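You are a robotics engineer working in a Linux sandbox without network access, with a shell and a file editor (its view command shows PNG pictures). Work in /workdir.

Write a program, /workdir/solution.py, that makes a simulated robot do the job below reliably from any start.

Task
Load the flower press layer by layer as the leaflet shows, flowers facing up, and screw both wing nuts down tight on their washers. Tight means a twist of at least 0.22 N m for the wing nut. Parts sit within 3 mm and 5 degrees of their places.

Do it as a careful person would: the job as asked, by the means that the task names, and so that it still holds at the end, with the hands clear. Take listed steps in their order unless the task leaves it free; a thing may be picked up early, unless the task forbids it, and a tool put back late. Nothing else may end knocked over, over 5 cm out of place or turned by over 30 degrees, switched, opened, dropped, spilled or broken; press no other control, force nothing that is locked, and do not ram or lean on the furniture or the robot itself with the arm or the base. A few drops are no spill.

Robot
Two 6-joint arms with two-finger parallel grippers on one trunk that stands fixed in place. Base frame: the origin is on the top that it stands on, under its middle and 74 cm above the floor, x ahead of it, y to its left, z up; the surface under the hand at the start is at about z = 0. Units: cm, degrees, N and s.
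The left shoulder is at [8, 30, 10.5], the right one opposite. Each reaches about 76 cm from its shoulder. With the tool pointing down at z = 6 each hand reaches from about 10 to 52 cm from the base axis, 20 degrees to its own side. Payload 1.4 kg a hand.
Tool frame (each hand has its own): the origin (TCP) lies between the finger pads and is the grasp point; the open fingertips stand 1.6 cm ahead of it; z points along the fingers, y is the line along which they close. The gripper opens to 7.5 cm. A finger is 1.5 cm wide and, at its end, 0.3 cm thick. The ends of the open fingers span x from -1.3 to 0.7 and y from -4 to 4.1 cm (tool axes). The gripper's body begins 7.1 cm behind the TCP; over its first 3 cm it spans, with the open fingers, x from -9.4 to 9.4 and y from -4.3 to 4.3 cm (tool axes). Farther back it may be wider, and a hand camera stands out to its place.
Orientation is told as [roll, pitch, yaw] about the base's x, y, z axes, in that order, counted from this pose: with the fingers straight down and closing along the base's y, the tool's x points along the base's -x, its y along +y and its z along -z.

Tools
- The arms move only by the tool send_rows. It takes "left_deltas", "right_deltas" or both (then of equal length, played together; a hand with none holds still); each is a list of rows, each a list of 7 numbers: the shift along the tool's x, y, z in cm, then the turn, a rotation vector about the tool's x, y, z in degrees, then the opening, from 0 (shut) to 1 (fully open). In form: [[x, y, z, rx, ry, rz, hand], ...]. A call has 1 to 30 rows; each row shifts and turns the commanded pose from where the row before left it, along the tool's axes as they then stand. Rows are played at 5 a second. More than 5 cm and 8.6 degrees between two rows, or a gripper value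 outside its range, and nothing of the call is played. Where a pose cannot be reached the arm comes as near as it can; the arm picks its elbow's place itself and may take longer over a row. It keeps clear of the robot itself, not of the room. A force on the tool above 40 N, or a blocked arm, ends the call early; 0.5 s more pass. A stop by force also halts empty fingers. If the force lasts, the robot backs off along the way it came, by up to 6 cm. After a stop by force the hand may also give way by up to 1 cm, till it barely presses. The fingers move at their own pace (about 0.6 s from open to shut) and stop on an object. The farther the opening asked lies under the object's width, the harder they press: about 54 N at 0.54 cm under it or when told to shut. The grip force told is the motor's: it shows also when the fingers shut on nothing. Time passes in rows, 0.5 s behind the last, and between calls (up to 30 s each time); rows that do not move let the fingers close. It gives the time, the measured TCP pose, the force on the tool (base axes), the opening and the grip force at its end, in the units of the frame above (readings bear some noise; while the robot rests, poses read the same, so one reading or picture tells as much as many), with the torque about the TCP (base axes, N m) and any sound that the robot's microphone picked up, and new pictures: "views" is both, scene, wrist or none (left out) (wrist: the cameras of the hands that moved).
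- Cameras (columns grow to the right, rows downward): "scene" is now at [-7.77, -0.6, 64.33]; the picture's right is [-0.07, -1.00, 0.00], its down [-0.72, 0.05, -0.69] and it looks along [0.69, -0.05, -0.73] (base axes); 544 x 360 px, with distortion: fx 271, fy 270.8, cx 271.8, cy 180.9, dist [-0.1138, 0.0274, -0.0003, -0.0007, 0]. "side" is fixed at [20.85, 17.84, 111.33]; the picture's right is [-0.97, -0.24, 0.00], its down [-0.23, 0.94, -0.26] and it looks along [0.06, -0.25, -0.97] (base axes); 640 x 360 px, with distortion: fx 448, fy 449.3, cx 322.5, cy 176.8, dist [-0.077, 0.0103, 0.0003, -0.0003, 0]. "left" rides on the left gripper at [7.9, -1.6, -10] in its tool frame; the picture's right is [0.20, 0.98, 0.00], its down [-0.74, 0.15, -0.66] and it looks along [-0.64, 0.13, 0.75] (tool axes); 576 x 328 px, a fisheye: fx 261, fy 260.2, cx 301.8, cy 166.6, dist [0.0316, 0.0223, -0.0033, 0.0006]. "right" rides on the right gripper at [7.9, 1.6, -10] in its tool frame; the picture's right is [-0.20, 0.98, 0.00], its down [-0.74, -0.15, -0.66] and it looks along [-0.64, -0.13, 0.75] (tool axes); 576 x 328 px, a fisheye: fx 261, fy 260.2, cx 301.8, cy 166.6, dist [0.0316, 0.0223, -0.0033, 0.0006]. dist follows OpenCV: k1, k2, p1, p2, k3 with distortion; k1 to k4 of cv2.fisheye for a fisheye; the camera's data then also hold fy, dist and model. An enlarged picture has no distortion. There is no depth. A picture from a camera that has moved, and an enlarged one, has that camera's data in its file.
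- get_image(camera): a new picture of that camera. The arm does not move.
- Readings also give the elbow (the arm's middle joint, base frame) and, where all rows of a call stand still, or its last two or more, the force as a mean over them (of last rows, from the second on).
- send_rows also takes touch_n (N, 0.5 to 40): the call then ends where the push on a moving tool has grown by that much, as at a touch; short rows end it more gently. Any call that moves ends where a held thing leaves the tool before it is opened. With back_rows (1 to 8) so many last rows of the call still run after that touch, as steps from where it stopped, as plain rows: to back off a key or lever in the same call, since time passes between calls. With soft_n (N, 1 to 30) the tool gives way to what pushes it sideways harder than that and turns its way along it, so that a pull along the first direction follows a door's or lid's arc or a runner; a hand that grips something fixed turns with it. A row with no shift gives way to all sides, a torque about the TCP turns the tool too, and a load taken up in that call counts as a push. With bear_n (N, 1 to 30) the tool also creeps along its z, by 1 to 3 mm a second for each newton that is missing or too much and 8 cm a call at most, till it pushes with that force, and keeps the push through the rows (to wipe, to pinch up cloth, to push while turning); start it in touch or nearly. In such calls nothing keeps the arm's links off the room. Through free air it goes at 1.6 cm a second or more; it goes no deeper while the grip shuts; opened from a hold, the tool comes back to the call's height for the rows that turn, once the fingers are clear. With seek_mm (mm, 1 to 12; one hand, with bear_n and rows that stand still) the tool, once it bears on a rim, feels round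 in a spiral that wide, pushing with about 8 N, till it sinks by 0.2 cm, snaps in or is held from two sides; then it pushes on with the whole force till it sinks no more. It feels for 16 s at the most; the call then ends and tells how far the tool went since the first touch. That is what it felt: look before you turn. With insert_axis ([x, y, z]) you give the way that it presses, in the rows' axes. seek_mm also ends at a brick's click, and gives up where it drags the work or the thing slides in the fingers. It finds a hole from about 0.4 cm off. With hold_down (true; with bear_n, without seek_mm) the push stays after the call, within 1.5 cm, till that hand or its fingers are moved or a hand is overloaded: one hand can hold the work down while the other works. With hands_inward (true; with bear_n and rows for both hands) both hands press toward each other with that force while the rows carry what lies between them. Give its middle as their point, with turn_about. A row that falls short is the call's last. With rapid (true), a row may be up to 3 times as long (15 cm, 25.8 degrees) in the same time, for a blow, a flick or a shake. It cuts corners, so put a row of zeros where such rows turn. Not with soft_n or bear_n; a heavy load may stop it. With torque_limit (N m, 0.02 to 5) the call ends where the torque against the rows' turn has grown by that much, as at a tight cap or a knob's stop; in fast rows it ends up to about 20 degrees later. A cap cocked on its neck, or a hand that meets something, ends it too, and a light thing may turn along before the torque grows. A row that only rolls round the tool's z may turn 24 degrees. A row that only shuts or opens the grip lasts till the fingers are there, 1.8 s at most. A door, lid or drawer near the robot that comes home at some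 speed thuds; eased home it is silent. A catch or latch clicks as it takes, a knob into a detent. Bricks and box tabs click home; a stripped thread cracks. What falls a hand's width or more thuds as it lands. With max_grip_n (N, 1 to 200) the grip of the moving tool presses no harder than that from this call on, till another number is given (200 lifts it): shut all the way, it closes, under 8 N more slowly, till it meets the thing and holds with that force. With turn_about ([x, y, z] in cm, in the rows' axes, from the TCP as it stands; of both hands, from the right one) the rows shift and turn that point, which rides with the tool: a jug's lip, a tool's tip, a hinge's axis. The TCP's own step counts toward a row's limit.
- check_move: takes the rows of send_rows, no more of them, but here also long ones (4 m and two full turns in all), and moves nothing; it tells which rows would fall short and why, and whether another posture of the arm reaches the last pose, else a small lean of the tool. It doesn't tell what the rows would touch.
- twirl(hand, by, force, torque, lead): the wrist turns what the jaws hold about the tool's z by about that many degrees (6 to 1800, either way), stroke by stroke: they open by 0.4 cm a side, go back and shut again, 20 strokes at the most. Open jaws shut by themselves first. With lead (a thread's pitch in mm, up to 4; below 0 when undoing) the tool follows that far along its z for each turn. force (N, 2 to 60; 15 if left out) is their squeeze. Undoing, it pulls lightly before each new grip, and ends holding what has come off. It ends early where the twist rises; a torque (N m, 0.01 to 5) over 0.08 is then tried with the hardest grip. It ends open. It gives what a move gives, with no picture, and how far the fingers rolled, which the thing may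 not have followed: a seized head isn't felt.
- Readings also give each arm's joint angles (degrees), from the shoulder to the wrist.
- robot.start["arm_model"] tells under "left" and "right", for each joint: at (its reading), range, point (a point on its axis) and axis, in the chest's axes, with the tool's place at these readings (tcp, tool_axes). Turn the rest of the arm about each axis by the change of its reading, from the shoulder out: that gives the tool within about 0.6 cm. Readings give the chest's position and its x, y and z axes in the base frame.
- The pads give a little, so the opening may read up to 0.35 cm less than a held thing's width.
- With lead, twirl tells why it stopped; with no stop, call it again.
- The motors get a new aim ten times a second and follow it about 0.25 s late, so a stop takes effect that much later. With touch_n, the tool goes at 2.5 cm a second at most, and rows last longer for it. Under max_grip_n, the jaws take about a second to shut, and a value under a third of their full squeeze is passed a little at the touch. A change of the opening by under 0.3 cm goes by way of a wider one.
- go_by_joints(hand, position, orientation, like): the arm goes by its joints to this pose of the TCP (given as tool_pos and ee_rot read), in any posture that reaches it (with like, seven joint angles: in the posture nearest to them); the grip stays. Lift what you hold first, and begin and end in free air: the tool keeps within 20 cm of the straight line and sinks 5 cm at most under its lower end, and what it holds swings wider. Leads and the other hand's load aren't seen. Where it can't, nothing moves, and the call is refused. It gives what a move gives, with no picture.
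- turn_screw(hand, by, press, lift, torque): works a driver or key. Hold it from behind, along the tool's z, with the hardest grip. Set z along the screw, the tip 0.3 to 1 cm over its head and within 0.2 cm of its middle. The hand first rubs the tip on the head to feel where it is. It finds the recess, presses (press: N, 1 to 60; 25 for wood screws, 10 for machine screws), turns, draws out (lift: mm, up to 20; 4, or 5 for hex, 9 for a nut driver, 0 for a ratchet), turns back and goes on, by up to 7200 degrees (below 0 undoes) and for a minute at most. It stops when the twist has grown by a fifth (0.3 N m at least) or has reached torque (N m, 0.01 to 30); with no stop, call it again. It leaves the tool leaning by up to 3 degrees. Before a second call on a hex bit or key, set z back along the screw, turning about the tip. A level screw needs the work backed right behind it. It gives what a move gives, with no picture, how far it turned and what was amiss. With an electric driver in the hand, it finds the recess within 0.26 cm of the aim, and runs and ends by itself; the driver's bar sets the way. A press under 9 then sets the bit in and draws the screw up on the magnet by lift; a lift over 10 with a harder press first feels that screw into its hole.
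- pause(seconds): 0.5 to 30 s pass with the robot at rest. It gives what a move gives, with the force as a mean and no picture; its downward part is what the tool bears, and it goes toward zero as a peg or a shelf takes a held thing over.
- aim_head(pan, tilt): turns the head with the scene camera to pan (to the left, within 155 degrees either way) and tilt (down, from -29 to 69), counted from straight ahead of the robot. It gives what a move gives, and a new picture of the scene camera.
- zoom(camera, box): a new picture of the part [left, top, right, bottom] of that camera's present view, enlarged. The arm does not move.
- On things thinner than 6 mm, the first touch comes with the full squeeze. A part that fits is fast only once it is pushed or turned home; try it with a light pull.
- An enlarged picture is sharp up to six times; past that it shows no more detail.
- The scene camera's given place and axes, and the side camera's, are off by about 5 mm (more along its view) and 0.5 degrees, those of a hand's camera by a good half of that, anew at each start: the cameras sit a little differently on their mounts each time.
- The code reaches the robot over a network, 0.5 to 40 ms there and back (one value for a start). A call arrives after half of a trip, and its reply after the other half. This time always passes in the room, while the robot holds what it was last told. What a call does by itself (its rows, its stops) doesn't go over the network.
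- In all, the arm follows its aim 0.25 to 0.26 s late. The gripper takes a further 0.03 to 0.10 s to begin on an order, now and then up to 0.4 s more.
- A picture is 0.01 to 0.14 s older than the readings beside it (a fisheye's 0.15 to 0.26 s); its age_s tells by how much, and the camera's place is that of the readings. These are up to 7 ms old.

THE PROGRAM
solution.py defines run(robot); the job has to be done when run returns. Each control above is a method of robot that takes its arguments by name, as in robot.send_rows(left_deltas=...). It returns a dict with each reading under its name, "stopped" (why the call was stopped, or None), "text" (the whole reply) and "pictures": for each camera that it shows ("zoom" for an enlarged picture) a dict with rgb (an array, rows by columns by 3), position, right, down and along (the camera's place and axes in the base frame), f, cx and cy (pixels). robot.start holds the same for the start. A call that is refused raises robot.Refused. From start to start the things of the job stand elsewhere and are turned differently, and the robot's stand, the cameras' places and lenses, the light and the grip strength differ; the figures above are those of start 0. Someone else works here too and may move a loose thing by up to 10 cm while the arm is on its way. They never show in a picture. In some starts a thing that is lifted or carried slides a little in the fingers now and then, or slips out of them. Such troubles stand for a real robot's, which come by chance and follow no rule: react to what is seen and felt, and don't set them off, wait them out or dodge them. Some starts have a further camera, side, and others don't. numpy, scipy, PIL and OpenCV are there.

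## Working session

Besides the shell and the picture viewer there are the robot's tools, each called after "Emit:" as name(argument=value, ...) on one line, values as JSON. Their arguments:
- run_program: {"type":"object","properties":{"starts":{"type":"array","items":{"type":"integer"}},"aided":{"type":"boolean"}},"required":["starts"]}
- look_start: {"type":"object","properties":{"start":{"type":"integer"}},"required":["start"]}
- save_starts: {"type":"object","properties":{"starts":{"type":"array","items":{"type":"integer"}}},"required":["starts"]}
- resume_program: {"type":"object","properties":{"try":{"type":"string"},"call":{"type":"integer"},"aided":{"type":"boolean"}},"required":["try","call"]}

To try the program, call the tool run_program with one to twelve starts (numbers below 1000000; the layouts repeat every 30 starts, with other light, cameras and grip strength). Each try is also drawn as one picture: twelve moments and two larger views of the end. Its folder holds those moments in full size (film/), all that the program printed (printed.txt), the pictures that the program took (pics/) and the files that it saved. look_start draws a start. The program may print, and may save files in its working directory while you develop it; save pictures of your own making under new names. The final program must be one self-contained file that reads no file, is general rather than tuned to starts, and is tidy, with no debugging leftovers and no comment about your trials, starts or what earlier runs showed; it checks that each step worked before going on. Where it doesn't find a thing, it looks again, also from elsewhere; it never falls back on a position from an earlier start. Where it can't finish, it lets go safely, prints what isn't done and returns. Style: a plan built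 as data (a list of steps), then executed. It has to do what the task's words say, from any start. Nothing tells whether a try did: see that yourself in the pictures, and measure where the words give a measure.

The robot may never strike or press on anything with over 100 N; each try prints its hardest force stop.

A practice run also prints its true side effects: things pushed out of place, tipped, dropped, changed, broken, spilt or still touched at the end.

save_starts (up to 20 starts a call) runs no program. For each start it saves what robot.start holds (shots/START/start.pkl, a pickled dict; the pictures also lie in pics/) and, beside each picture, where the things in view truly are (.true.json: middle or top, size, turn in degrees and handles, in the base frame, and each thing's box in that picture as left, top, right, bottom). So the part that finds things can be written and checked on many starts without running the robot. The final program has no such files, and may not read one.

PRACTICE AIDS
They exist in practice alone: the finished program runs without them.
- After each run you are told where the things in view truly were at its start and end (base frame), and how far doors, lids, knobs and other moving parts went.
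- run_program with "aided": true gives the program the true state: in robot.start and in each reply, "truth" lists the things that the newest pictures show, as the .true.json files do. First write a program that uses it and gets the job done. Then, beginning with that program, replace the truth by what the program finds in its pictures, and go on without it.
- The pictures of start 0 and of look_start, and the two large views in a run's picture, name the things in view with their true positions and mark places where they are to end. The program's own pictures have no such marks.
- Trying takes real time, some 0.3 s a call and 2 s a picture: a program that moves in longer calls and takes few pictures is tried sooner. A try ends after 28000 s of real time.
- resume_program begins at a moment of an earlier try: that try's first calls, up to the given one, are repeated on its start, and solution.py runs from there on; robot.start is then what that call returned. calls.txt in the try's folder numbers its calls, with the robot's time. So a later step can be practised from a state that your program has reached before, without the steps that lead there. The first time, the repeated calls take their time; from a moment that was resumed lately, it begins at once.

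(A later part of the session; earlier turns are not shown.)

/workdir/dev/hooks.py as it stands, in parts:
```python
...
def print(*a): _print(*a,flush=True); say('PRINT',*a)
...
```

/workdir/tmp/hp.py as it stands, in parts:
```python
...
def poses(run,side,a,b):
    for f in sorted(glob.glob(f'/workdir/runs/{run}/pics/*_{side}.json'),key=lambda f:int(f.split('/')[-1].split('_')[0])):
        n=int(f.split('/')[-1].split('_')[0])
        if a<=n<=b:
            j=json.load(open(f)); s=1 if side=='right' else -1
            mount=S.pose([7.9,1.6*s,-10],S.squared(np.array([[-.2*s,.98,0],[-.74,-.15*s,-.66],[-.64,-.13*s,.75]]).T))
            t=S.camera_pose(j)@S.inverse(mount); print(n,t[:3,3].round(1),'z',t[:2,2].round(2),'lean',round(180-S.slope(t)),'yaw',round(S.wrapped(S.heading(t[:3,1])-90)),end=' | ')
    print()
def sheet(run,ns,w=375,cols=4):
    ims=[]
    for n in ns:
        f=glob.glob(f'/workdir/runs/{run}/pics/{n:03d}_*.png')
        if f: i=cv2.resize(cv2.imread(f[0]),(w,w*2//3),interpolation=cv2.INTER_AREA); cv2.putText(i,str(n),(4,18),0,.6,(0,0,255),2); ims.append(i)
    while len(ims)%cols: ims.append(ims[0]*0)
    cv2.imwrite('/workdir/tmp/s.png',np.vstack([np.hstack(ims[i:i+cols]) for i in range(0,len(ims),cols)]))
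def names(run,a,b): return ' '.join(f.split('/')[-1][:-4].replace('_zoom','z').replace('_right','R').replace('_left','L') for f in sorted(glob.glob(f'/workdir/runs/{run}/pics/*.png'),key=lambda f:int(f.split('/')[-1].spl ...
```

```bash
cd /workdir; cat src/g_job.py
```

```text
# ---------------------------------------------------------------- handling things

Step = collections.namedtuple("Step", "action kind seat")
Hold = collections.namedtuple("Hold", "cost tool width")
Grasp = collections.namedtuple("Grasp", "arm tool width gap")
SMALL = ("washer", "nut")


def make_plan():
    """The leaflet's steps; a seat is the middle of the part's underside on the press."""
    plan, z = [], BASE_TOP
    for kind in ("card", "yellow sheet", "blotter", "card", "blue sheet", "blotter", "plate"):
        plan.append(Step("lay", kind, (0, 0, z)))
        z += THICKNESS[kind] - 0.01
    plan += [Step("lay", "washer", (0, y, z)) for y in (BOLT_Y, -BOLT_Y)]
    z += THICKNESS["washer"]
    plan += [Step(action, "nut", (0, y, z)) for action in ("screw_on", "tighten") for y in (BOLT_Y, -BOLT_Y)]
    return plan


def holes_of(part):
    return carry(part.world, [[0, 0, 0]] if part.kind in SMALL else [[0, -BOLT_Y, 0], [0, BOLT_Y, 0]])


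def apart(one, other):
    """How unlike two poses are, ten degrees counting as a centimetre."""
    return length(step_to(one, other) * [1, 1, 1, 0.1, 0.1, 0.1])


class Handling(Workplace):
    """Moves the hands about, finds parts, picks them up and puts them down."""

    def __init__(self, robot, wanted):
        super().__init__(robot)
        self.wanted, self.grasp, self.failed, self.barred = wanted, None, [], []

    # ---- getting about

    def route(self, arm, target):
        here = arm.tool.local
        step = step_to(target, here)
        if length(step[:2]) < 2.5 and length(step[3:]) < 12:
            return [target]
        return [at_height(p, max(TRAVEL_Z, p[2, 3])) for p in (here, target)] + [target]

    def make_way(self, arm, target):
        """Parks the other arm, unless the target lies far out at this arm's own side."""
        for other in self.arms:
            parked = length(other.tool.place - self.parking(other)[:3, 3]) <= 3
            if other is not arm and not parked and target[1, 3] * arm.sign < 34:
                self.park(other)

    def travel(self, arm, target):
        if not arm.in_step:
            if arm.tool.place[2] < TRAVEL_Z - 1:
                arm.move(at_height(arm.tool.local, TRAVEL_Z))
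            arm.regain_step()
        self.make_way(arm, target)
        arm.move(*self.route(arm, target), pace=2.5)
        self.check_hold(arm)
        if not arm.in_step:
            raise Trouble(f"the {arm.side} arm did not get through")

    def may_travel(self, arm, target, margin):
        """Whether the robot itself leaves the way free. Near a pose that was barred, it is not asked again."""
        if not any(other is arm and margin >= least > 4 * apart(target, old) for other, old, least in self.barred):
            self.make_way(arm, target)
            if arm.may_go(self.route(arm, target), margin):
                return True
            self.barred.append((arm, target, margin))
        return False

    def parking(self, arm):
        """A pose out at the arm's own side, clear of the head's view of the board."""
        x, y, _ = carry(self.base.local, [35, 30 * arm.sign, 0])
        return hand_pose([min(x, -2), arm.sign * max(arm.sign * y, 36), TRAVEL_Z], 0)

    def park(self, arm):
        if length(arm.tool.place - self.parking(arm)[:3, 3]) > 1.5:
            self.travel(arm, self.parking(arm))

    def check_hold(self, arm):
        part = self.held_by(arm)
        if part and (arm.lost_hold or abs(arm.gap + 0.1 - self.grasp.width) > 0.7):
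            raise Trouble(f"the {part.kind} is no longer held as it was")

    def go(self, arm, target, within=0.1):
        if self.body_clearance(target) < -0.2:
            raise Trouble(f"there is no room for the {arm.side} hand")
        if length(step_to(target, arm.tool.local) * [1, 1, 0.5, 0.1, 0.1, 0.1]) > 1:
            self.travel(arm, shifted(target, 1.5 * Z))
        arm.approach(target, within)
        self.check_hold(arm)
        if not arm.in_step:
            self.travel(arm, shifted(target, 1.5 * Z))
            arm.approach(target, within)

    # ---- looking around

    def prepare(self):
        self.spot_board()
        for arm in self.arms:
            arm.find_mount()
        for aside in (0, 12, -12):
            for arm in self.arms:
                self.park(arm)
            self.aim_head([-6, aside, BOARD_TOP])
            self.spot_board()
            views = self.overview()
            if self.locate_head(views) > 0.6:
                self.find_parts([self.balanced(view) for view in views], self.wanted)
                return
        raise Trouble("the press was not found")

    def calibrate(self, arm):
        """Lets a hand that has not worked yet see where it truly is."""
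        for x, y, lean in ((-4, 18, 20), (-7, 14, 10), (-2, 24, 25), (-8, 20, 0)):
            if len(arm.calibration.angles) == 0:
                self.travel(arm, hand_pose([x, y * arm.sign, TRAVEL_Z], -90 * arm.sign, lean))
                self.locate_hand(arm)
        if len(arm.calibration.angles) == 0:
            raise Trouble(f"the {arm.side} hand's camera does not recognise the board")

    def survey(self, kind):
        """Looks for the loose parts anew with the head and, while none of this kind shows, with the hands."""
        for arm in self.arms:
            self.park(arm)
        self.loose, views = [], self.overview()
        marks = [self.bolts, ([self.press] + self.stack)[-1]]
        if max(fit(views, marks, {self.head: [0] * 6}, self.things, (2,)).values())[0] < 0.25:
            raise Trouble("the press does not stand in its guides")
        self.find_parts(views, self.wanted)
        if len(self.loose) < len(self.wanted):
            self.find_parts([self.head_view(box((-38, -26, 0), (-20, 26, 3)))], self.wanted)
        for (x, y), arm in itertools.product(((-14, 8), (-14, 26), (2, 26), (2, 8), (-22, 14)), self.arms):
            target = hand_pose([x, y * arm.sign, TRAVEL_Z + 2], -70 * arm.sign, -10)
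            if not any(part.kind == kind for part in self.loose) and arm.room_at(target) > -10:
                self.calibrate(arm)
                self.travel(arm, target)
                self.find_parts([self.locate_hand(arm)], self.wanted)

    def choose(self, step):
        if sum(part.kind == step.kind for part in self.loose) < self.wanted.count(step.kind):
            self.survey(step.kind)
        parts = [part for part in self.loose if part.kind == step.kind]
        if not parts:
            raise Trouble(f"no {step.kind} was found")
        rival = np.multiply(step.seat, [1, -1, 1])
        return min(parts, key=lambda p: 1.1 * length(p.place - step.seat) - length(p.place - rival) - 0.1 * p.place[2])

    # ---- picking up and putting down

    def best_grasp(self, part, options, so_far):
        """Of (arm, hold, pose it must also reach), the cheapest that is in reach and leaves the fingers room."""
        queue, barred, tight = [], [], []
        for arm, (cost, tool, width), there in options:
            change = min(apart(tool, so_far.tool), 4) if so_far and so_far.arm is arm else 4
            wrists = np.array([carry(p, [0, 0, -16]) for p in (tool, there)])
            cramped = max(0, 15 - carry(inverse(self.base.local), wrists[0])[0])
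            stretched = max(0, length(wrists - arm.shoulder).max() - 44)
            cost += change + 0.05 * length(tool[:2, 3] - arm.shoulder[:2]) + 0.8 * cramped + (stretched / 3) ** 2
            cost += sum(3 * np.exp(-apart(tool, old.tool) / 3) for old in self.failed if old.arm is arm)
            heapq.heappush(queue, (cost, len(queue), 0.3, arm, tool, width, there, change))
        while queue:
            cost, index, room, *option = heapq.heappop(queue)
            arm, tool, width, there, change = option
            if any(other is arm and apart(tool, old) < reach for other, old, reach in barred):
                continue
            if min(arm.room_at(tool), arm.room_at(there) + 4.5 * (part.kind in SMALL and there is not tool)) < 0.5:
                barred.append((arm, tool, 0.45))
                continue
            raised = shifted(tool, room * Z)
            gaps = (width + 1.8, width + 0.9)
            gap = next((gap for gap in gaps if self.hand_clearance(raised, gap, part) > room + 0.02), None)
            if gap is None or self.hand_clearance(raised, width, part) < room:
                if room:
                    heapq.heappush(queue, (cost + 4, index, 0, *option))
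            elif change < 0.3 or self.may_travel(arm, tool, 0.7 if change < 0.7 else 3.5):
                return Grasp(arm, tool, width, gap)
            else:
                barred.append((arm, tool, 0.85))
                tight.append(Grasp(arm, tool, width, gap))
        for margin, grasp in itertools.product((2, 0.7), tight):
            if self.may_travel(grasp.arm, grasp.tool, margin):
                return grasp
        raise Cramped(f"the {part.kind} cannot be taken where it lies")

    def pick(self, part, options, earlier=None):
        """Looks at a part from close by and takes it. options() gives the holds for it as it then lies."""
        self.grasp, height = self.best_grasp(part, options(), None), 3.5
        for _ in range(8):
            arm = self.grasp.arm
            self.calibrate(arm)
            arm.opening = min(1.0, self.grasp.gap / 7.5)
            self.go(arm, shifted(self.grasp.tool, Z * height), 0.6 if height > 2 else 0.15)
            if not self.look_at(arm, part, False, earlier):
                raise Trouble(f"the {part.kind} is not where it was")
            self.grasp = self.best_grasp(part, options(), self.grasp)
            miss = apart(shifted(self.grasp.tool, Z * height), self.grasp.arm.tool.local)
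            if height < 1 and miss < 0.8:
                break
            height = 0.9 if miss < 3 else 3.5
        else:
            raise Trouble(f"the hand does not get into place over the {part.kind}")
        _, tool, _, gap = self.grasp
        arm.opening = min(1.0, gap / 7.5)
        touching = self.hand_clearance(shifted(tool, -0.15 * Z), gap, part) < 0
        arm.touch(shifted(tool, -0.3 * touching * Z), pace=0.5)
        if abs(arm.tool.place[2] - tool[2, 3]) > 0.15:
            arm.touch(shifted(tool, -0.3 * touching * Z))
        arm.grip(0, 30 if part.kind in SMALL else 25)
        part.attach(arm.tool)
        part.local = shifted(part.local, -Y * carry(part.local, part.shape.middle)[1])
        self.check_hold(arm)
        return arm

    def plan_push(self, part):
        """An arm, and the first and last pose of its shut fingers, to push a part to open, level ground."""
        corners = carry(part.world, part.shape.corners)
        floor, top, options = corners[:, 2].min(), corners[:, 2].max(), []
        for direction in range(0, 360, 30):
            way = turn(Z * direction)[:, 0]
            goal = part.middle + 2.5 * way
            level = np.mean(np.abs(heights(goal + grid((3, 0.5), (3, 0.5), 0), self.things_but(part)) - floor) < 0.4)
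            for z, yaw, arm in itertools.product(np.arange(floor + 0.25, top - 0.2, 0.1), (90, -90, 180), self.arms):
                met = corners[corners[:, 2] > z + 0.15]
                first = met[met @ way < (met @ way).min() + 0.3].mean(0)
                ends = [at_height(hand_pose(first + run * way, direction + yaw), z + Fingers.TIP) for run in (-1.6, 2.5)]
                off_middle = abs(np.cross(first - goal, way)[2])
                cost = z - 10 * level + 0.1 * abs(goal[0] + 12) + 0.03 * length(goal - arm.shoulder) + off_middle
                options.append((cost, len(options), arm, ends))
        for _, _, arm, (start, end) in sorted(options):
            stations = [shifted(start, share * (end - start)[:3, 3] + 0.15 * Z) for share in (0, 0.33, 0.67, 1)]
            if (all(self.hand_clearance(p, 0, part if index else None) > 0.17 for index, p in enumerate(stations))
                    and all(arm.room_at(p) > 1 and self.may_travel(arm, p, 2) for p in (end, start))):
                return arm, start, end
        raise Trouble(f"the {part.kind} can neither be taken nor pushed free")

    def push_free(self, part):
        arm, start, end = self.plan_push(part)
        self.calibrate(arm)
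        arm.opening = 0.5
        self.go(arm, shifted(start, 2.5 * Z), 0.3)
        if not self.look_at(arm, part):
            raise Trouble(f"the {part.kind} is not where it was")
        arm.grip(0, 5)
        for target in (start, end, shifted(end, 2.5 * Z)):
            arm.touch(target, pace=0.5)
        arm.grip(4)

    def look_in_hand(self, arm, part):
        self.check_hold(arm)
        if not self.look_at(arm, part, True):
            raise Trouble(f"the {part.kind} cannot be made out in the hand")

    def let_go(self, arm, part):
        part.attach(None)
        arm.grip(max(arm.gap, self.grasp.width) + 1.5)

    def off_bolts(self, part):
        """How far the part's worse hole is from a bolt's axis, and how far above the bolt's top."""
        holes = carry(inverse(self.bolts.world), holes_of(part))
        return np.hypot(holes[:, 0], np.abs(holes[:, 1]) - BOLT_Y).max(), holes[:, 2].max() - BOLT_TOP

    def caught(self, part):
        """Whether a nut has sunk onto a bolt, so that it would lift the press with it."""
        aside, above = self.off_bolts(part)
        return part.kind == "nut" and aside < 0.6 and above < 0

    def put_back(self, arm):
        """Takes the hand back to where it picked a part up."""
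        for _ in range(3):
            with contextlib.suppress(Trouble):
                self.travel(arm, shifted(self.grasp.tool, 2 * Z))
                return arm.touch(shifted(self.grasp.tool, 0.2 * Z), pace=0.5)

    def give_back(self, arm):
        """Lets go of what the hand holds, where it was taken unless it is caught, and lifts the empty hand clear."""
        part = self.held_by(arm)
        if part:
            self.loose.remove(part)
            if arm.gap > 0.15 and not arm.lost_hold and not self.caught(part):
                self.put_back(arm)
            self.let_go(arm, part)
        elif arm.opening == 0:
            arm.grip(arm.gap + 1.5)
        self.travel(arm, at_height(arm.tool.local, max(TRAVEL_Z, arm.tool.place[2])))
```

```bash
cd /workdir; cat src/h_job.py
```

```text
# ---------------------------------------------------------------- the job

TIGHT = 0.5
TRIES = 9


def flat_holds(part):
    """Ways to hold a strip or a washer; the cost tells how much worse than the best each is."""
    level, width = part.world, 2 * HALF_WIDTH
    if part.kind == "washer":
        level, width = pose(level[:3, 3], turn(np.degrees(np.cross(Z, level[:3, 2])))), 2 * WASHER_RADIUS
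        ways = [(yaw, 0, 0, 0) for yaw in range(-165, 181, 15)]
    else:
        stances = list(itertools.product((20, 10, 0), (2.5, 1, -1, 4)))
        stances += [(30, 2.5), (30, 4), (0, -2.5), (0, -4), (-10, -2.5), (-20, -2.5)]
        ways = [(yaw, lean, np.sign(-yaw) * offset, abs(lean - 20) / 10 + (lean > 20) + abs(offset - 2.5) / 2)
                for yaw in (-90, 90) for lean, offset in stances]
    deepest = {"washer": 0.35, "plate": 0.0}.get(part.kind, 0.55)
    for (yaw, lean, offset, cost), depth in itertools.product(ways, (deepest, 0.2, -0.08)):
        tip = Fingers.TIP * np.cos(np.radians(lean)) + 0.7 * abs(np.sin(np.radians(lean)))
        yield Hold(cost + 6 * abs(deepest - depth), level @ hand_pose([0, offset, tip - depth], yaw, lean), width)


def nut_holds(nut, contacts, depth, lean_most):
    """Ways to hold a nut between two of its points, so deep in the fingers as the table and the board allow."""
    contacts = carry(nut.world, contacts)
    span, width = unit(contacts[1] - contacts[0]), length(contacts[1] - contacts[0])
    floor, roll = carry(nut.world, nut.shape.corners)[:, 2].min(), np.degrees(np.arcsin(span[2]))
    tips = np.vstack([Fingers(gap).tips() for gap in (width - 0.2, width + 1.1)])
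    shares = [0] if abs(roll) < 6 else [s for s in (0, 0.5, 1) if abs(roll * s) < 40 and abs(roll * (1 - s)) < 28]
    for share, flip, lean in itertools.product(shares, (0, 180), range(-lean_most, lean_most + 1, 5)):
        axes = turn(Z * (heading(span) - 90)) @ turn(X * share * roll)
        centred = pose(contacts.mean(0), axes) @ hand_pose([0, 0, 0], flip, lean)
        for across, short in ((0, 0), (0.3, 0), (-0.3, 0), (0.6, 0), (0, depth - 0.3)):
            tool = centred @ pose([across, 0, depth - short - Fingers.TIP])
            x, y, z = carry(tool, tips).T
            tool = shifted(tool, Z * max(0, (np.maximum(floor, BOARD_TOP * (outside_board(x, y) < 0)) + 0.1 - z).max()))
            x, _, z = carry(inverse(tool), contacts).T
            on_pad = np.min([Fingers.TIP - z, 0.62 - x, 0.78 * (x + 0.7) + 0.63 * (Fingers.TIP - z)]) + 0.15
            if on_pad > 0.12:
                yield Hold(1 / min(on_pad, 0.7) + abs(across) + short + ((1 - share) * roll / 14) ** 2, tool, width)


def outermost(nut):
    """Pairs of a nut's points that upright fingers would meet about opposite each other, however it lies."""
    corners = carry(nut.world, nut.shape.corners)
    for yaw in range(0, 180, 10):
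        way = turn(Z * yaw)[0]
        ends = [(corners @ way).argmin(), (corners @ way).argmax()]
        if unit(corners[ends[1]] - corners[ends[0]]) @ way > 0.96:
            yield nut.shape.corners[ends]


def askew(nut, tool):
    """The angle between the nut's axis and the hand's."""
    return 180 - slope(inverse(tool) @ nut.world)


class Job(Handling):
    """Carries out the steps of a plan."""

    def __init__(self, robot, plan):
        super().__init__(robot, [step.kind for step in plan if step.action != "tighten"])
        self.remaining, self.tried = list(plan), 0
        self.mishaps = (Trouble, robot.Refused, ValueError)

    def execute(self):
        self.prepare()
        while self.remaining:
            self.attempt(self.remaining[0])
            self.remaining.pop(0)

    def attempt(self, step):
        for self.tried in range(TRIES):
            try:
                if self.tried:
                    self.recover()
                self.grasp, self.barred = None, []
                return getattr(self, step.action)(step)
            except self.mishaps as trouble:
                print(f"{step.action} {step.kind}: {trouble}.")
        raise Trouble(f"gave up after {TRIES} tries")

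    def recover(self):
        """Empties the hands and forgets where the loose parts lie."""
        self.failed += [self.grasp] if self.grasp else []
        for arm in self.busy_first():
            self.give_back(arm)
        self.loose = []

    def busy_first(self):
        return sorted(self.arms, key=lambda arm: (self.held_by(arm) is None, arm.tool.place[2]))

    def stand_clear(self):
        for arm in self.busy_first():
            try:
                self.give_back(arm)
                self.park(arm)
            except self.mishaps as trouble:
                print(f"The {arm.side} hand could not be parked: {trouble}")

    # ---- putting parts on the bolts

    def seat_of(self, step, part_axes):
        """The seat's pose, turned about the bolt no more than need be."""
        yaw = heading(part_axes[:, 0])
        return self.bolts.world @ pose(step.seat, turn(Z * (yaw if step.kind in SMALL else 180 * round(yaw / 180))))

    def off_seat(self, frame, step):
        """How far a part's middle, or a hand, is beside the step's seat."""
        return length((frame.place - carry(self.bolts.world, step.seat))[:2])

    def on_bolt(self, nut):
        return self.off_bolts(nut)[0] < 0.4 and slope(nut.world) < 12

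    def look_again(self, part, step):
        """Looks from close by at a part that seems to be at its seat already. Returns whether it was seen."""
        if self.off_seat(part, step) > 1.2:
            return False
        arm = self.turner(step)
        self.calibrate(arm)
        self.travel(arm, hand_pose([0, step.seat[1], BOLT_TOP + 4.5], -60 * arm.sign, 10))
        return self.look_at(arm, part, True)

    def placing(self, arm, step, in_hand, z, yaw=None):
        """The tool's pose that holds a part over its seat with the underside at a height."""
        if step.kind in SMALL:
            if yaw is None:
                yaw = arm.bearing(step.seat) + 90 if step.kind == "nut" else 45 * arm.sign
            axes = turn(Z * (yaw - heading(in_hand[1, :3]) + 90))
        else:
            axes = turn(Z * (0 if in_hand[0, 1] * arm.sign > 0 else 180))
        return at_height(self.seat_of(step, axes), z) @ inverse(in_hand)

    def line_up(self, arm, part, step):
        for height in [1.5] + 3 * [0.7 if part.kind == "washer" else 0.45]:
            self.go(arm, self.placing(arm, step, part.local, BOLT_TOP + height), 0.08 if height < 1 else 0.4)
            self.look_in_hand(arm, part)
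            if height < 1 and self.off_bolts(part)[0] < (0.06 if part.kind in SMALL else 0.1):
                return

    def thread(self, arm, part, step, depth, enough):
        """Lowers a part's holes by some depth over the tops of the bolts, until they have sunk enough."""
        for _ in range(5):
            self.line_up(arm, part, step)
            arm.touch(self.placing(arm, step, part.local, BOLT_TOP - depth), pace=0.2)
            self.look_in_hand(arm, part)
            aside, above = self.off_bolts(part)
            if aside < 0.4 and above < -enough:
                return
            arm.move(shifted(arm.tool.local, Z * 1.5), pace=0.5)
        raise Trouble(f"the {part.kind} does not go over the bolt")

    def accept(self, part, step):
        """Takes a part as fitted if it has been seen in its place."""
        above = np.abs(holes_of(part)[:, 2] - step.seat[2]).max()
        if max(self.off_seat(part, step), above, slope(part.world) / 25) > (0.5 if part.kind == "washer" else 0.28):
            return False
        self.loose.remove(part)
        self.wanted.remove(part.kind)
        self.fitted.append(part)
        part.local = at_height(pose(part.place, turn(Z * heading(part.world[:3, 0]))), step.seat[2])
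        return True

    # ---- strips and washers

    def flat_options(self, part, step):
        for hold, arm in itertools.product(flat_holds(part), self.arms):
            there = self.placing(arm, step, inverse(hold.tool) @ part.world, BOLT_TOP + 1)
            yield arm, hold._replace(cost=hold.cost + length(step_to(there, hold.tool)[3:]) / 30), there

    def lay(self, step):
        part = self.choose(step)
        if self.look_again(part, step) and self.accept(part, step):
            return
        arm = self.pick(part, lambda: self.flat_options(part, step))

        def lowest():
            tips = carry(inverse(part.local), Fingers(self.grasp.width).tips())[:, 2].min()
            return step.seat[2] + max(0, -tips) + 0.15

        depth = min(1.0, BOLT_TOP - lowest())
        self.thread(arm, part, step, depth, 0.35 * depth)
        arm.touch(self.placing(arm, step, part.local, lowest()), pace=0.4)
        self.let_go(arm, part)
        arm.move(at_height(arm.tool.local, BOLT_TOP + 3.5), pace=1)
        part.local = self.seat_of(step, part.world[:3, :3])
        if not (self.look_at(arm, part, True) and self.accept(part, step)):
            raise Trouble(f"the {part.kind} does not lie in its place")

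    # ---- standing a nut up

    def nut_options(self, nut, turner):
        """Best is a hold along the nut's axis by the arm that is to turn it; next, one to stand it up from."""
        if self.on_bolt(nut):
            raise Trouble("the nut is on a bolt and must not be lifted")
        ways = [(WING_TIPS, WING_GRIP, 45, 0), (BOSS_SIDES, 0.45, 45, 0), (BOSS_ENDS, 0.45, 45, 9)]
        ways += [(contacts, WING_GRIP, 5, 7) for contacts in outermost(nut)]
        for contacts, depth, lean_most, extra in ways:
            for hold, arm in itertools.product(nut_holds(nut, contacts, depth, lean_most), self.arms):
                angle = askew(nut, hold.tool)
                if angle <= 12 and arm is turner and contacts is WING_TIPS:
                    cost = angle / 4
                else:
                    cost = 6 + extra + angle / 25 + np.clip(angle - 70, 0, 30) / 6 + (180 - slope(hold.tool)) / 30
                yield arm, hold._replace(cost=hold.cost + cost), hold.tool

    def plan_rest(self, arm, nut, turner):
        """A pose to let the nut go in: so that it stands up, or else so that it lies with its wings toward the arm."""
        stack = heights(np.zeros((1, 3)), [self.press] + self.fitted)[0]
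        spots = [(x, y, BOARD_TOP) for x in (-7, -15.5) for y in (-13, -6, 0, 6, 13)]
        spots += [(0, y, stack) for y in (-3, -1.5, 0, 1.5, 3)]
        into_hand, options = inverse(nut.local), []
        turns = [turn(unit(np.cross(Z, nut.local[2, :3])) * tilt) for tilt in (0, 8, 16, 24)]
        turns += [turn(Y * LYING), turn(Y * -LYING)]
        turns += [(tool @ nut.local)[:3, :3] for tool in (self.grasp.tool, hand_pose([0, 0, 0], 0))]
        for spot, yaw, tilted in itertools.product(spots, range(0, 360, 15), turns):
            axes = turn(Z * yaw) @ tilted
            rest = pose(spot - Z * (nut.shape.corners @ axes[2]).min(), axes)
            lean, raised = 180 - slope(rest @ into_hand), spot[2] > BOARD_TOP
            stretch = sum(max(0, length((spot - a.shoulder)[:2]) / 6 - 5.5) ** 2 for a in {arm, turner})
            cost = (lean / 35) ** 2 + raised + stretch
            if slope(rest) < 45:
                cost += (slope(rest) / 13) ** 2
            else:
                cost += 20 + abs(wrapped(heading(-axes[:, 2]) - turner.bearing(spot))) / 10 + abs(spot[0] + 7) / 3
            if lean < (75 if raised else 55) and not (raised and slope(rest) > 45):
                options.append((cost, len(options), rest, raised))
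        for _, _, rest, raised in sorted(options):
            tool, gap = rest @ into_hand, self.grasp.width + 1.8
            if (arm.room_at(tool) > 2 and self.clearance(Thing("nut", nut.shape, shifted(rest, 0.7 * Z)), [nut]) > 0.6
                    and self.hand_clearance(shifted(tool, 0.4 * Z), gap, nut) > 0.25 and self.body_clearance(tool) > 0.8
                    and (raised or self.press_clearance(tool, gap) > 1) and self.may_travel(arm, tool, 3.5)):
                return rest
        raise Trouble("there is no place to stand the nut up")

    def stand_up(self, arm, nut, turner):
        """Sets the held nut down so that the arm that is to turn it can take it along its axis."""
        self.travel(arm, shifted(arm.tool.local, 3 * Z))
        self.look_at(arm, nut, True)
        rest, planned = self.plan_rest(arm, nut, turner), nut.local
        for height in (3, 1):
            self.go(arm, shifted(rest, Z * height) @ inverse(nut.local), 0.5 if height > 1 else 0.2)
            self.look_at(arm, nut, True)
            if apart(nut.local, planned) > 1.4:
                nut.local = planned
        arm.touch(shifted(rest, -0.2 * Z) @ inverse(nut.local), pace=0.3)
        self.let_go(arm, nut)
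        arm.move(shifted(arm.tool.local, 4 * Z), pace=1)
        if slope(rest) < 45:
            foot = carry(rest, nut.shape.corners)[:, 2].min()
            nut.local = at_height(pose(rest[:3, 3], turn(Z * (heading(rest[:3, 1]) - 90))), foot)

    def fetch_nut(self, nut, turner):
        """Ends with the nut in the hand that is to turn it, held along its axis."""
        for _ in range(5):
            for arm in self.arms:
                self.park(arm)
            before = nut.local
            seen = self.confirm_nut(nut, self.head)
            nut.local = nut.local if seen else before
            try:
                if unrest(nut.world) > 17 and self.tried % 2 == 0 and not self.on_bolt(nut):
                    raise Cramped("the nut leans on something")
                arm = self.pick(nut, lambda: self.nut_options(nut, turner), nut.middle if seen else None)
            except Cramped:
                self.push_free(nut)
                raise
            if arm is turner and askew(nut, arm.tool.local) < 15 and self.grasp.width > 3.7:
                return
            self.stand_up(arm, nut, turner)
        raise Trouble("the nut does not stand up")

    # ---- turning a nut

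    def turner(self, step):
        return min(self.arms, key=lambda arm: length(arm.shoulder - step.seat))

    def wrench(self, step, z, yaw):
        """The tool's pose on a nut whose underside is at a height on the step's bolt. It leans to reach a far one."""
        lean = np.clip(3 * (length(self.turner(step).shoulder - step.seat) - 41), 0, 8)
        return self.bolts.world @ hand_pose([*step.seat[:2], z + WING_TIPS[0, 2] - WING_GRIP + Fingers.TIP], yaw, lean)

    def take_wings(self, arm, nut, step, look):
        """Brings the open hand round a nut on its bolt, wound back as far as may be, and grips. Returns the hand's yaw."""
        def yaw():
            middle = arm.bearing(step.seat) + 20
            return middle + wrapped(heading(nut.world[:3, 0]) - middle, 180)

        def look_on_bolt():
            if not (self.look_at(arm, nut, True) and self.on_bolt(nut)):
                raise Trouble("the nut does not sit on its bolt")

        arm.opening = (WING_SPAN + 1.6) / 7.5
        if arm.in_step and length(arm.tool.place - self.wrench(step, nut.place[2], 0)[:3, 3]) < 1:
            arm.move(self.wrench(step, nut.place[2], yaw()), pace=1.5)
            if look:
                look_on_bolt()
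        else:
            self.calibrate(arm)
            self.travel(arm, self.wrench(step, nut.place[2] + 2.5, yaw()))
            look_on_bolt()
        for _ in range(2):
            if apart(arm.tool.local, self.wrench(step, nut.place[2], yaw())) > 0.9 or self.off_seat(arm.tool, step) > 0.2:
                self.go(arm, self.wrench(step, nut.place[2], yaw()), 0.15)
                look_on_bolt()
        start = heading(arm.tool.local[:3, 1]) - 90
        arm.grip(0, 200)
        if abs(arm.gap - WING_SPAN + 0.15) > 0.25:
            arm.grip(WING_SPAN + 1.6)
            raise Trouble("the fingers did not meet the nut's wings")
        return yaw() + wrapped(start - yaw())

    def screw_on(self, step):
        arm, nut = self.turner(step), self.choose(step)
        end = arm.bearing(step.seat) - 90
        if not (self.look_again(nut, step) and self.on_bolt(nut)):
            self.fetch_nut(nut, arm)
            self.thread(arm, nut, step, 0.6, 0.03)
            half_turn = [self.placing(arm, step, nut.local, BOLT_TOP - 0.7 + left / 360, end + left)
                         for left in (135, 90, 45, 0)]
            arm.touch(*half_turn, pace=1.4, torque_limit=0.2)
            self.let_go(arm, nut)
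            nut.local = at_height(self.seat_of(step, nut.world[:3, :3]), BOLT_TOP - 0.25)
        self.grasp, stops = None, 0
        for stroke in range(30):
            start = self.take_wings(arm, nut, step, stroke % 3 == 0)
            stopped = arm.touch(self.wrench(step, nut.place[2] - 0.2, end), pace=1.5, torque_limit=0.25)["stopped"]
            yaw = end + wrapped(heading(arm.tool.local[:3, 1]) - 90 - end - 90) + 90
            nut.local = at_height(self.seat_of(step, turn(Z * yaw)), nut.place[2] - PITCH * (start - yaw) / 360)
            arm.grip(WING_SPAN + 1.6)
            if stopped:
                arm.move(shifted(arm.tool.local, 2.5 * Z), pace=1)
                if self.look_at(arm, nut, True) and self.accept(nut, step):
                    return
            if (stops := stops + 1 if stopped else 0) > 4:
                break
        raise Trouble("the nut does not run down to its washer")

    def tighten(self, step):
        """Turns on in small steps until the wrist's torque, which includes its friction, is well above the twist asked."""
        arm = self.turner(step)
        nut = min((part for part in self.fitted if part.kind == "nut"), key=lambda part: self.off_seat(part, step))
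        end = arm.bearing(step.seat) - 112
        for _ in range(8):
            yaw, twists = self.take_wings(arm, nut, step, True), [0, 0]
            while yaw > end and min(twists[-2:]) < TIGHT and arm.gap > WING_SPAN - 0.4 and arm.in_step:
                yaw -= 3 if twists[-1] > 0.3 else 6
                twists.append(arm.touch(self.wrench(step, nut.place[2], yaw))[arm.side + "_torque"][2])
            yaw = heading(arm.tool.local[:3, 1]) - 90
            arm.ease()
            arm.grip(WING_SPAN + 1.6)
            nut.local = pose(nut.local[:3, 3], turn(Z * yaw))
            if min(twists[-2:]) >= TIGHT:
                print(f"The {'left' if step.seat[1] > 0 else 'right'} nut is tight; the wrist read {twists[-1]:.2f} N m.")
                arm.move(at_height(arm.tool.local, TRAVEL_Z), pace=1)
                return
        raise Trouble("the nut does not get tight")


def run(robot):
    job = Job(robot, make_plan())
    try:
        job.execute()
    except job.mishaps as trouble:
        print(f"Stopped: {trouble}. Not done:", ", ".join(f"{step.action} {step.kind}" for step in job.remaining))
    finally:
        job.stand_clear()
```

```bash
cd /workdir; ls runs | tail -30; d=$(ls -d runs/043*3049*); echo $d; cat $d/printed.txt; cd tmp; python3 -c "
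from hp import *
import os
r=[x for x in os.listdir('../runs') if x.startswith('043') and '3049' in x][0]
print(names(r,380,800))"
```

```text
039_start85
040_start145
040_start175
040_start205
040_start55
041_start3001
041_start3004
041_start3008
041_start3009
041_start3014
041_start3016
041_start3018
041_start3021
041_start3024
041_start3025
041_start3027
041_start3029
042_start75
043_start3027
043_start3030
043_start3032
043_start3033
043_start3035
043_start3037
043_start3041
043_start3043
043_start3045
043_start3047
043_start3049
043_start3053
runs/043_start3049
screw_on nut: the nut does not go over the bolt.
screw_on nut: the nut leans on something.
screw_on nut: the press does not stand in its guides.
screw_on nut: the press does not stand in its guides.
screw_on nut: the press does not stand in its guides.
screw_on nut: the press does not stand in its guides.
screw_on nut: the press does not stand in its guides.
screw_on nut: the press does not stand in its guides.
screw_on nut: the press does not stand in its guides.
screw_on nut: the press does not stand in its guides.
Stopped: gave up after 9 tries. Not done: screw_on nut, tighten nut, tighten nut
386R 387z 388z 393R 394z 395z 401R 402z 404z 406R 407z 408z 410R 411z 412z 416R 417z 418z 420z 424R 425z 429R 430z 437R 438z 439z 445R 446z 447z 449R 450z 451z 455R 456z 457z 463R 464z 465z 467R 468z 469z 472R 473z 474z 481R 482z 483z 489R 490z 491z 497R 498z 499z 501R 502z 503z 506R 507z 508z 512R 513z 514z 516R 517z 518z 521R 522z 523z 529R 530z 531z 537R 538z 539z 546R 547z 548z 550R 551z 552z 561z 562z 563z 564z 565z 571R 572z 575R 576z 582R 583z 584z 587R 588z 589z 595R 596z 597z 604R 605z 606z 608R 609z 610z 613R 614z 615z 621R 622z 623z 629R 630z 631z 633R 634z 635z 642R 643z 644z 646R 647z 648z 668R 669z 670z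 690R 691z 692z 694R 695z 696z 716R 717z 718z 720R 721z 722z 740R 741z 742z 745z 750R 751z 760z 761z 764z 765z 768z 769z 772z 773z 777z 778z 781z 782z 785z 786z 789z 790z
```

```bash
cd /workdir/tmp; python3 -c "
from hp import *
r='043_start3049'
sheet(r,[562,572,584,596,597,605,606,609,610,614,615,630,631,634,635,647,648,669,670,692])
poses(r,'right',560,760)"; ls ../runs/043_start3049; sed -n '560,720p' ../runs/043_start3049/calls.txt | cut -c1-110 | head -0
```

```text
571 [21.9 -2.9  7.7] z [0.01 0.01] lean 1 yaw 158 | 575 [21.3 -2.6  5.3] z [0.01 0.02] lean 1 yaw 158 | 582 [37.2 -6.  12.2] z [0.01 0.  ] lean 0 yaw 123 | 587 [37.2 -5.8 11.6] z [ 0.01 -0.  ] lean 1 yaw 123 | 595 [37.4 -5.8 11.8] z [0.02 0.01] lean 1 yaw 123 | 604 [37.3 -5.8 11.7] z [0.02 0.  ] lean 1 yaw 123 | 608 [37.3 -5.8 11.1] z [0.02 0.01] lean 1 yaw 123 | 613 [37.2 -5.9 12.6] z [0.01 0.  ] lean 0 yaw 123 | 621 [37.3 -5.8 11.6] z [0.01 0.01] lean 1 yaw 123 | 629 [37.2 -5.9 11.5] z [0. 0.] lean 0 yaw 123 | 633 [37.1 -5.8 10.9] z [0.01 0.  ] lean 1 yaw 123 | 642 [37.1 -5.7 11. ] z [0.02 0.01] lean 1 yaw 124 | 646 [37.  -5.7 11. ] z [0.02 0.01] lean 2 yaw 124 | 668 [37.  -5.7 10.7] z [0.02 0.01] lean 1 yaw 124 | 690 [37.  -5.6 10.6] z [0.02 0.01] lean 1 yaw 124 | 694 [37.  -5.9 10.7] z [0.03 0.01] lean 2 yaw 124 | 716 [36.9 -5.8 10.5] z [0.02 0.01] lean 1 yaw 124 | 720 [37.  -6.  10.5] z [0.03 0.01] lean 2 yaw 124 | 740 [37.1 -5.7 13.1] z [0.02 0.01] lean 2 yaw 111 | 750 [ 20.3 -15.9   5.5] z [ 0.   -0.01] lean 1 yaw -65 | 
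calls.txt
film
film.png
pics
printed.txt
solution.py
```

View /workdir/tmp/s.png

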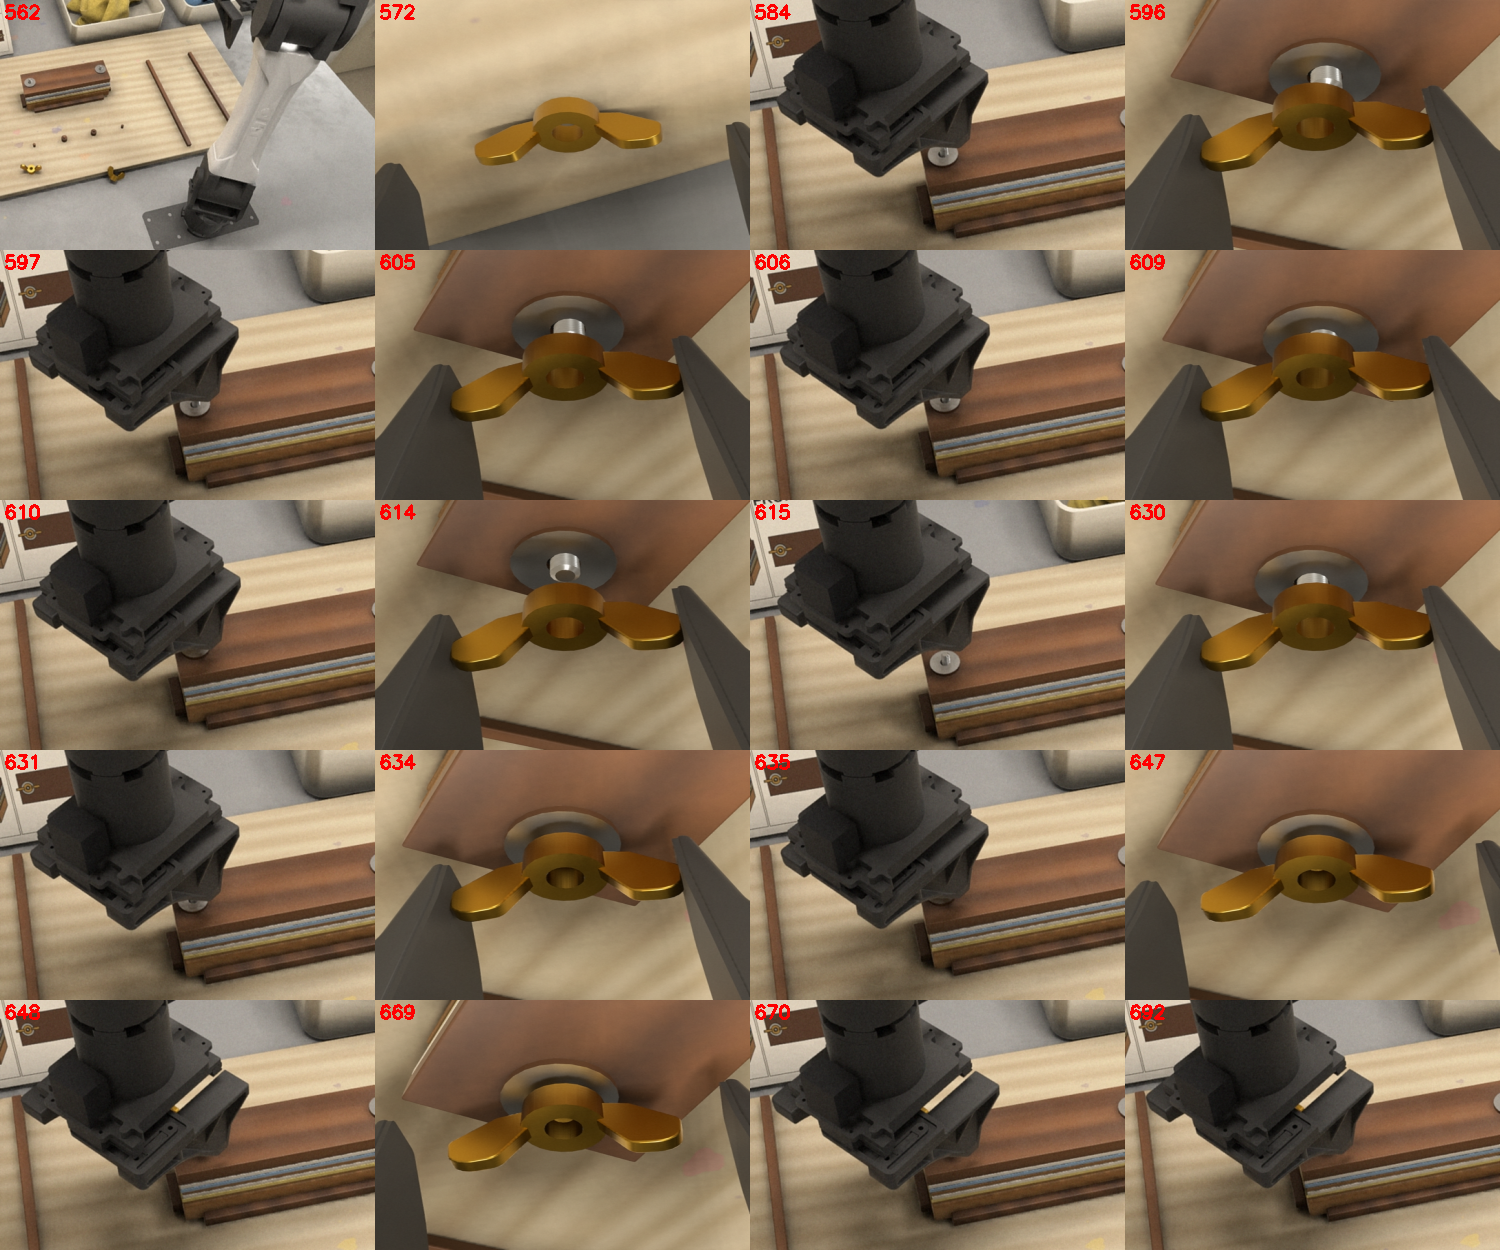

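```bash
cd /workdir/tmp; python3 -c "
from hp import *
r='043_start3049'
sheet(r,[425,430,438,446,450,456,464,468,473,498,502,513,517,547,551,745,751,760,761,765])
poses(r,'right',420,556)"; grep -n "" ../runs/043_start3049/calls.txt | tail -50 | cut -c1-140
```

```text
424 [21.5 -2.5  7.5] z [ 0.02 -0.  ] lean 1 yaw -21 | 429 [21.3 -2.3  5.3] z [0.01 0.01] lean 1 yaw -22 | 437 [37.5 -6.1 12.4] z [ 0.02 -0.01] lean 1 yaw 123 | 445 [37.1 -5.8 11.4] z [-0.01 -0.02] lean 1 yaw 123 | 449 [37.2 -5.6 11. ] z [-0.   -0.01] lean 1 yaw 123 | 455 [37.3 -5.5 12.2] z [-0.   -0.01] lean 1 yaw 124 | 463 [37.2 -5.8 11.9] z [-0.   -0.02] lean 1 yaw 123 | 467 [37.1 -5.7 11.1] z [ 0. -0.] lean 0 yaw 123 | 472 [37.2 -5.4 12.4] z [-0.   -0.01] lean 0 yaw 125 | 481 [37.1 -5.8 11.6] z [-0.01 -0.02] lean 1 yaw 123 | 489 [37.4 -6.  11.5] z [-0.01 -0.02] lean 1 yaw 123 | 497 [37.4 -5.7 11.5] z [-0.   -0.01] lean 1 yaw 123 | 501 [37.2 -5.6 11.2] z [0.01 0.  ] lean 0 yaw 123 | 506 [37.3 -5.8 12.6] z [-0.   -0.01] lean 0 yaw 124 | 512 [37.1 -5.7 11.4] z [-0.02 -0.02] lean 1 yaw 123 | 516 [37.1 -5.5 11.2] z [ 0.   -0.01] lean 1 yaw 123 | 521 [37.1 -5.7 12.5] z [ 0.   -0.01] lean 1 yaw 124 | 529 [37.3 -5.8 11.6] z [-0.01 -0.01] lean 1 yaw 123 | 537 [37.1 -5.9 11.7] z [-0.01 -0.02] lean 1 yaw 123 | 546 [37.3 -5.8 11.7] z [-0.01 -0.02] lean 1 yaw 123 | 550 [37.3 -5.5 11.2] z [ 0. -0.] lean 0 yaw 123 | 
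684:684 1176.0 s zoom
685:685 1177.2 s go_by_joints
686:686 1183.0 s send_rows
687:687 1183.0 s zoom
688:688 1184.8 s check_move
689:689 1184.8 s check_move
690:690 1191.4 s send_rows
691:691 1193.8 s send_rows
692:692 1193.8 s get_image
693:693 1193.9 s zoom
694:694 1197.2 s send_rows
695:695 1199.7 s send_rows
696:696 1203.3 s send_rows
697:697 1206.0 s send_rows
698:698 1207.5 s send_rows
699:699 1209.9 s send_rows
700:700 1211.4 s send_rows
701:701 1217.2 s send_rows
702:702 1217.2 s zoom
703:703 1217.2 s zoom
704:704 1218.8 s send_rows
705:705 1220.3 s send_rows
706:706 1220.3 s zoom
707:707 1220.4 s zoom
708:708 1222.0 s send_rows
709:709 1223.5 s send_rows
710:710 1223.5 s zoom
711:711 1223.5 s zoom
712:712 1225.1 s send_rows
713:713 1226.6 s send_rows
714:714 1226.6 s zoom
715:715 1226.7 s zoom
716:716 1228.2 s send_rows
717:717 1229.8 s send_rows
718:718 1229.8 s zoom
719:719 1229.8 s zoom
720:720 1231.4 s send_rows
721:721 1232.9 s send_rows
722:722 1232.9 s zoom
723:723 1232.9 s zoom
724:724 1234.5 s send_rows
725:725 1236.0 s send_rows
726:726 1236.0 s zoom
727:727 1236.1 s zoom
728:728 1237.6 s send_rows
729:729 1239.2 s send_rows
730:730 1239.2 s zoom
731:731 1239.2 s zoom
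732:732 1240.8 s send_rows
733:733 1242.3 s send_rows
```

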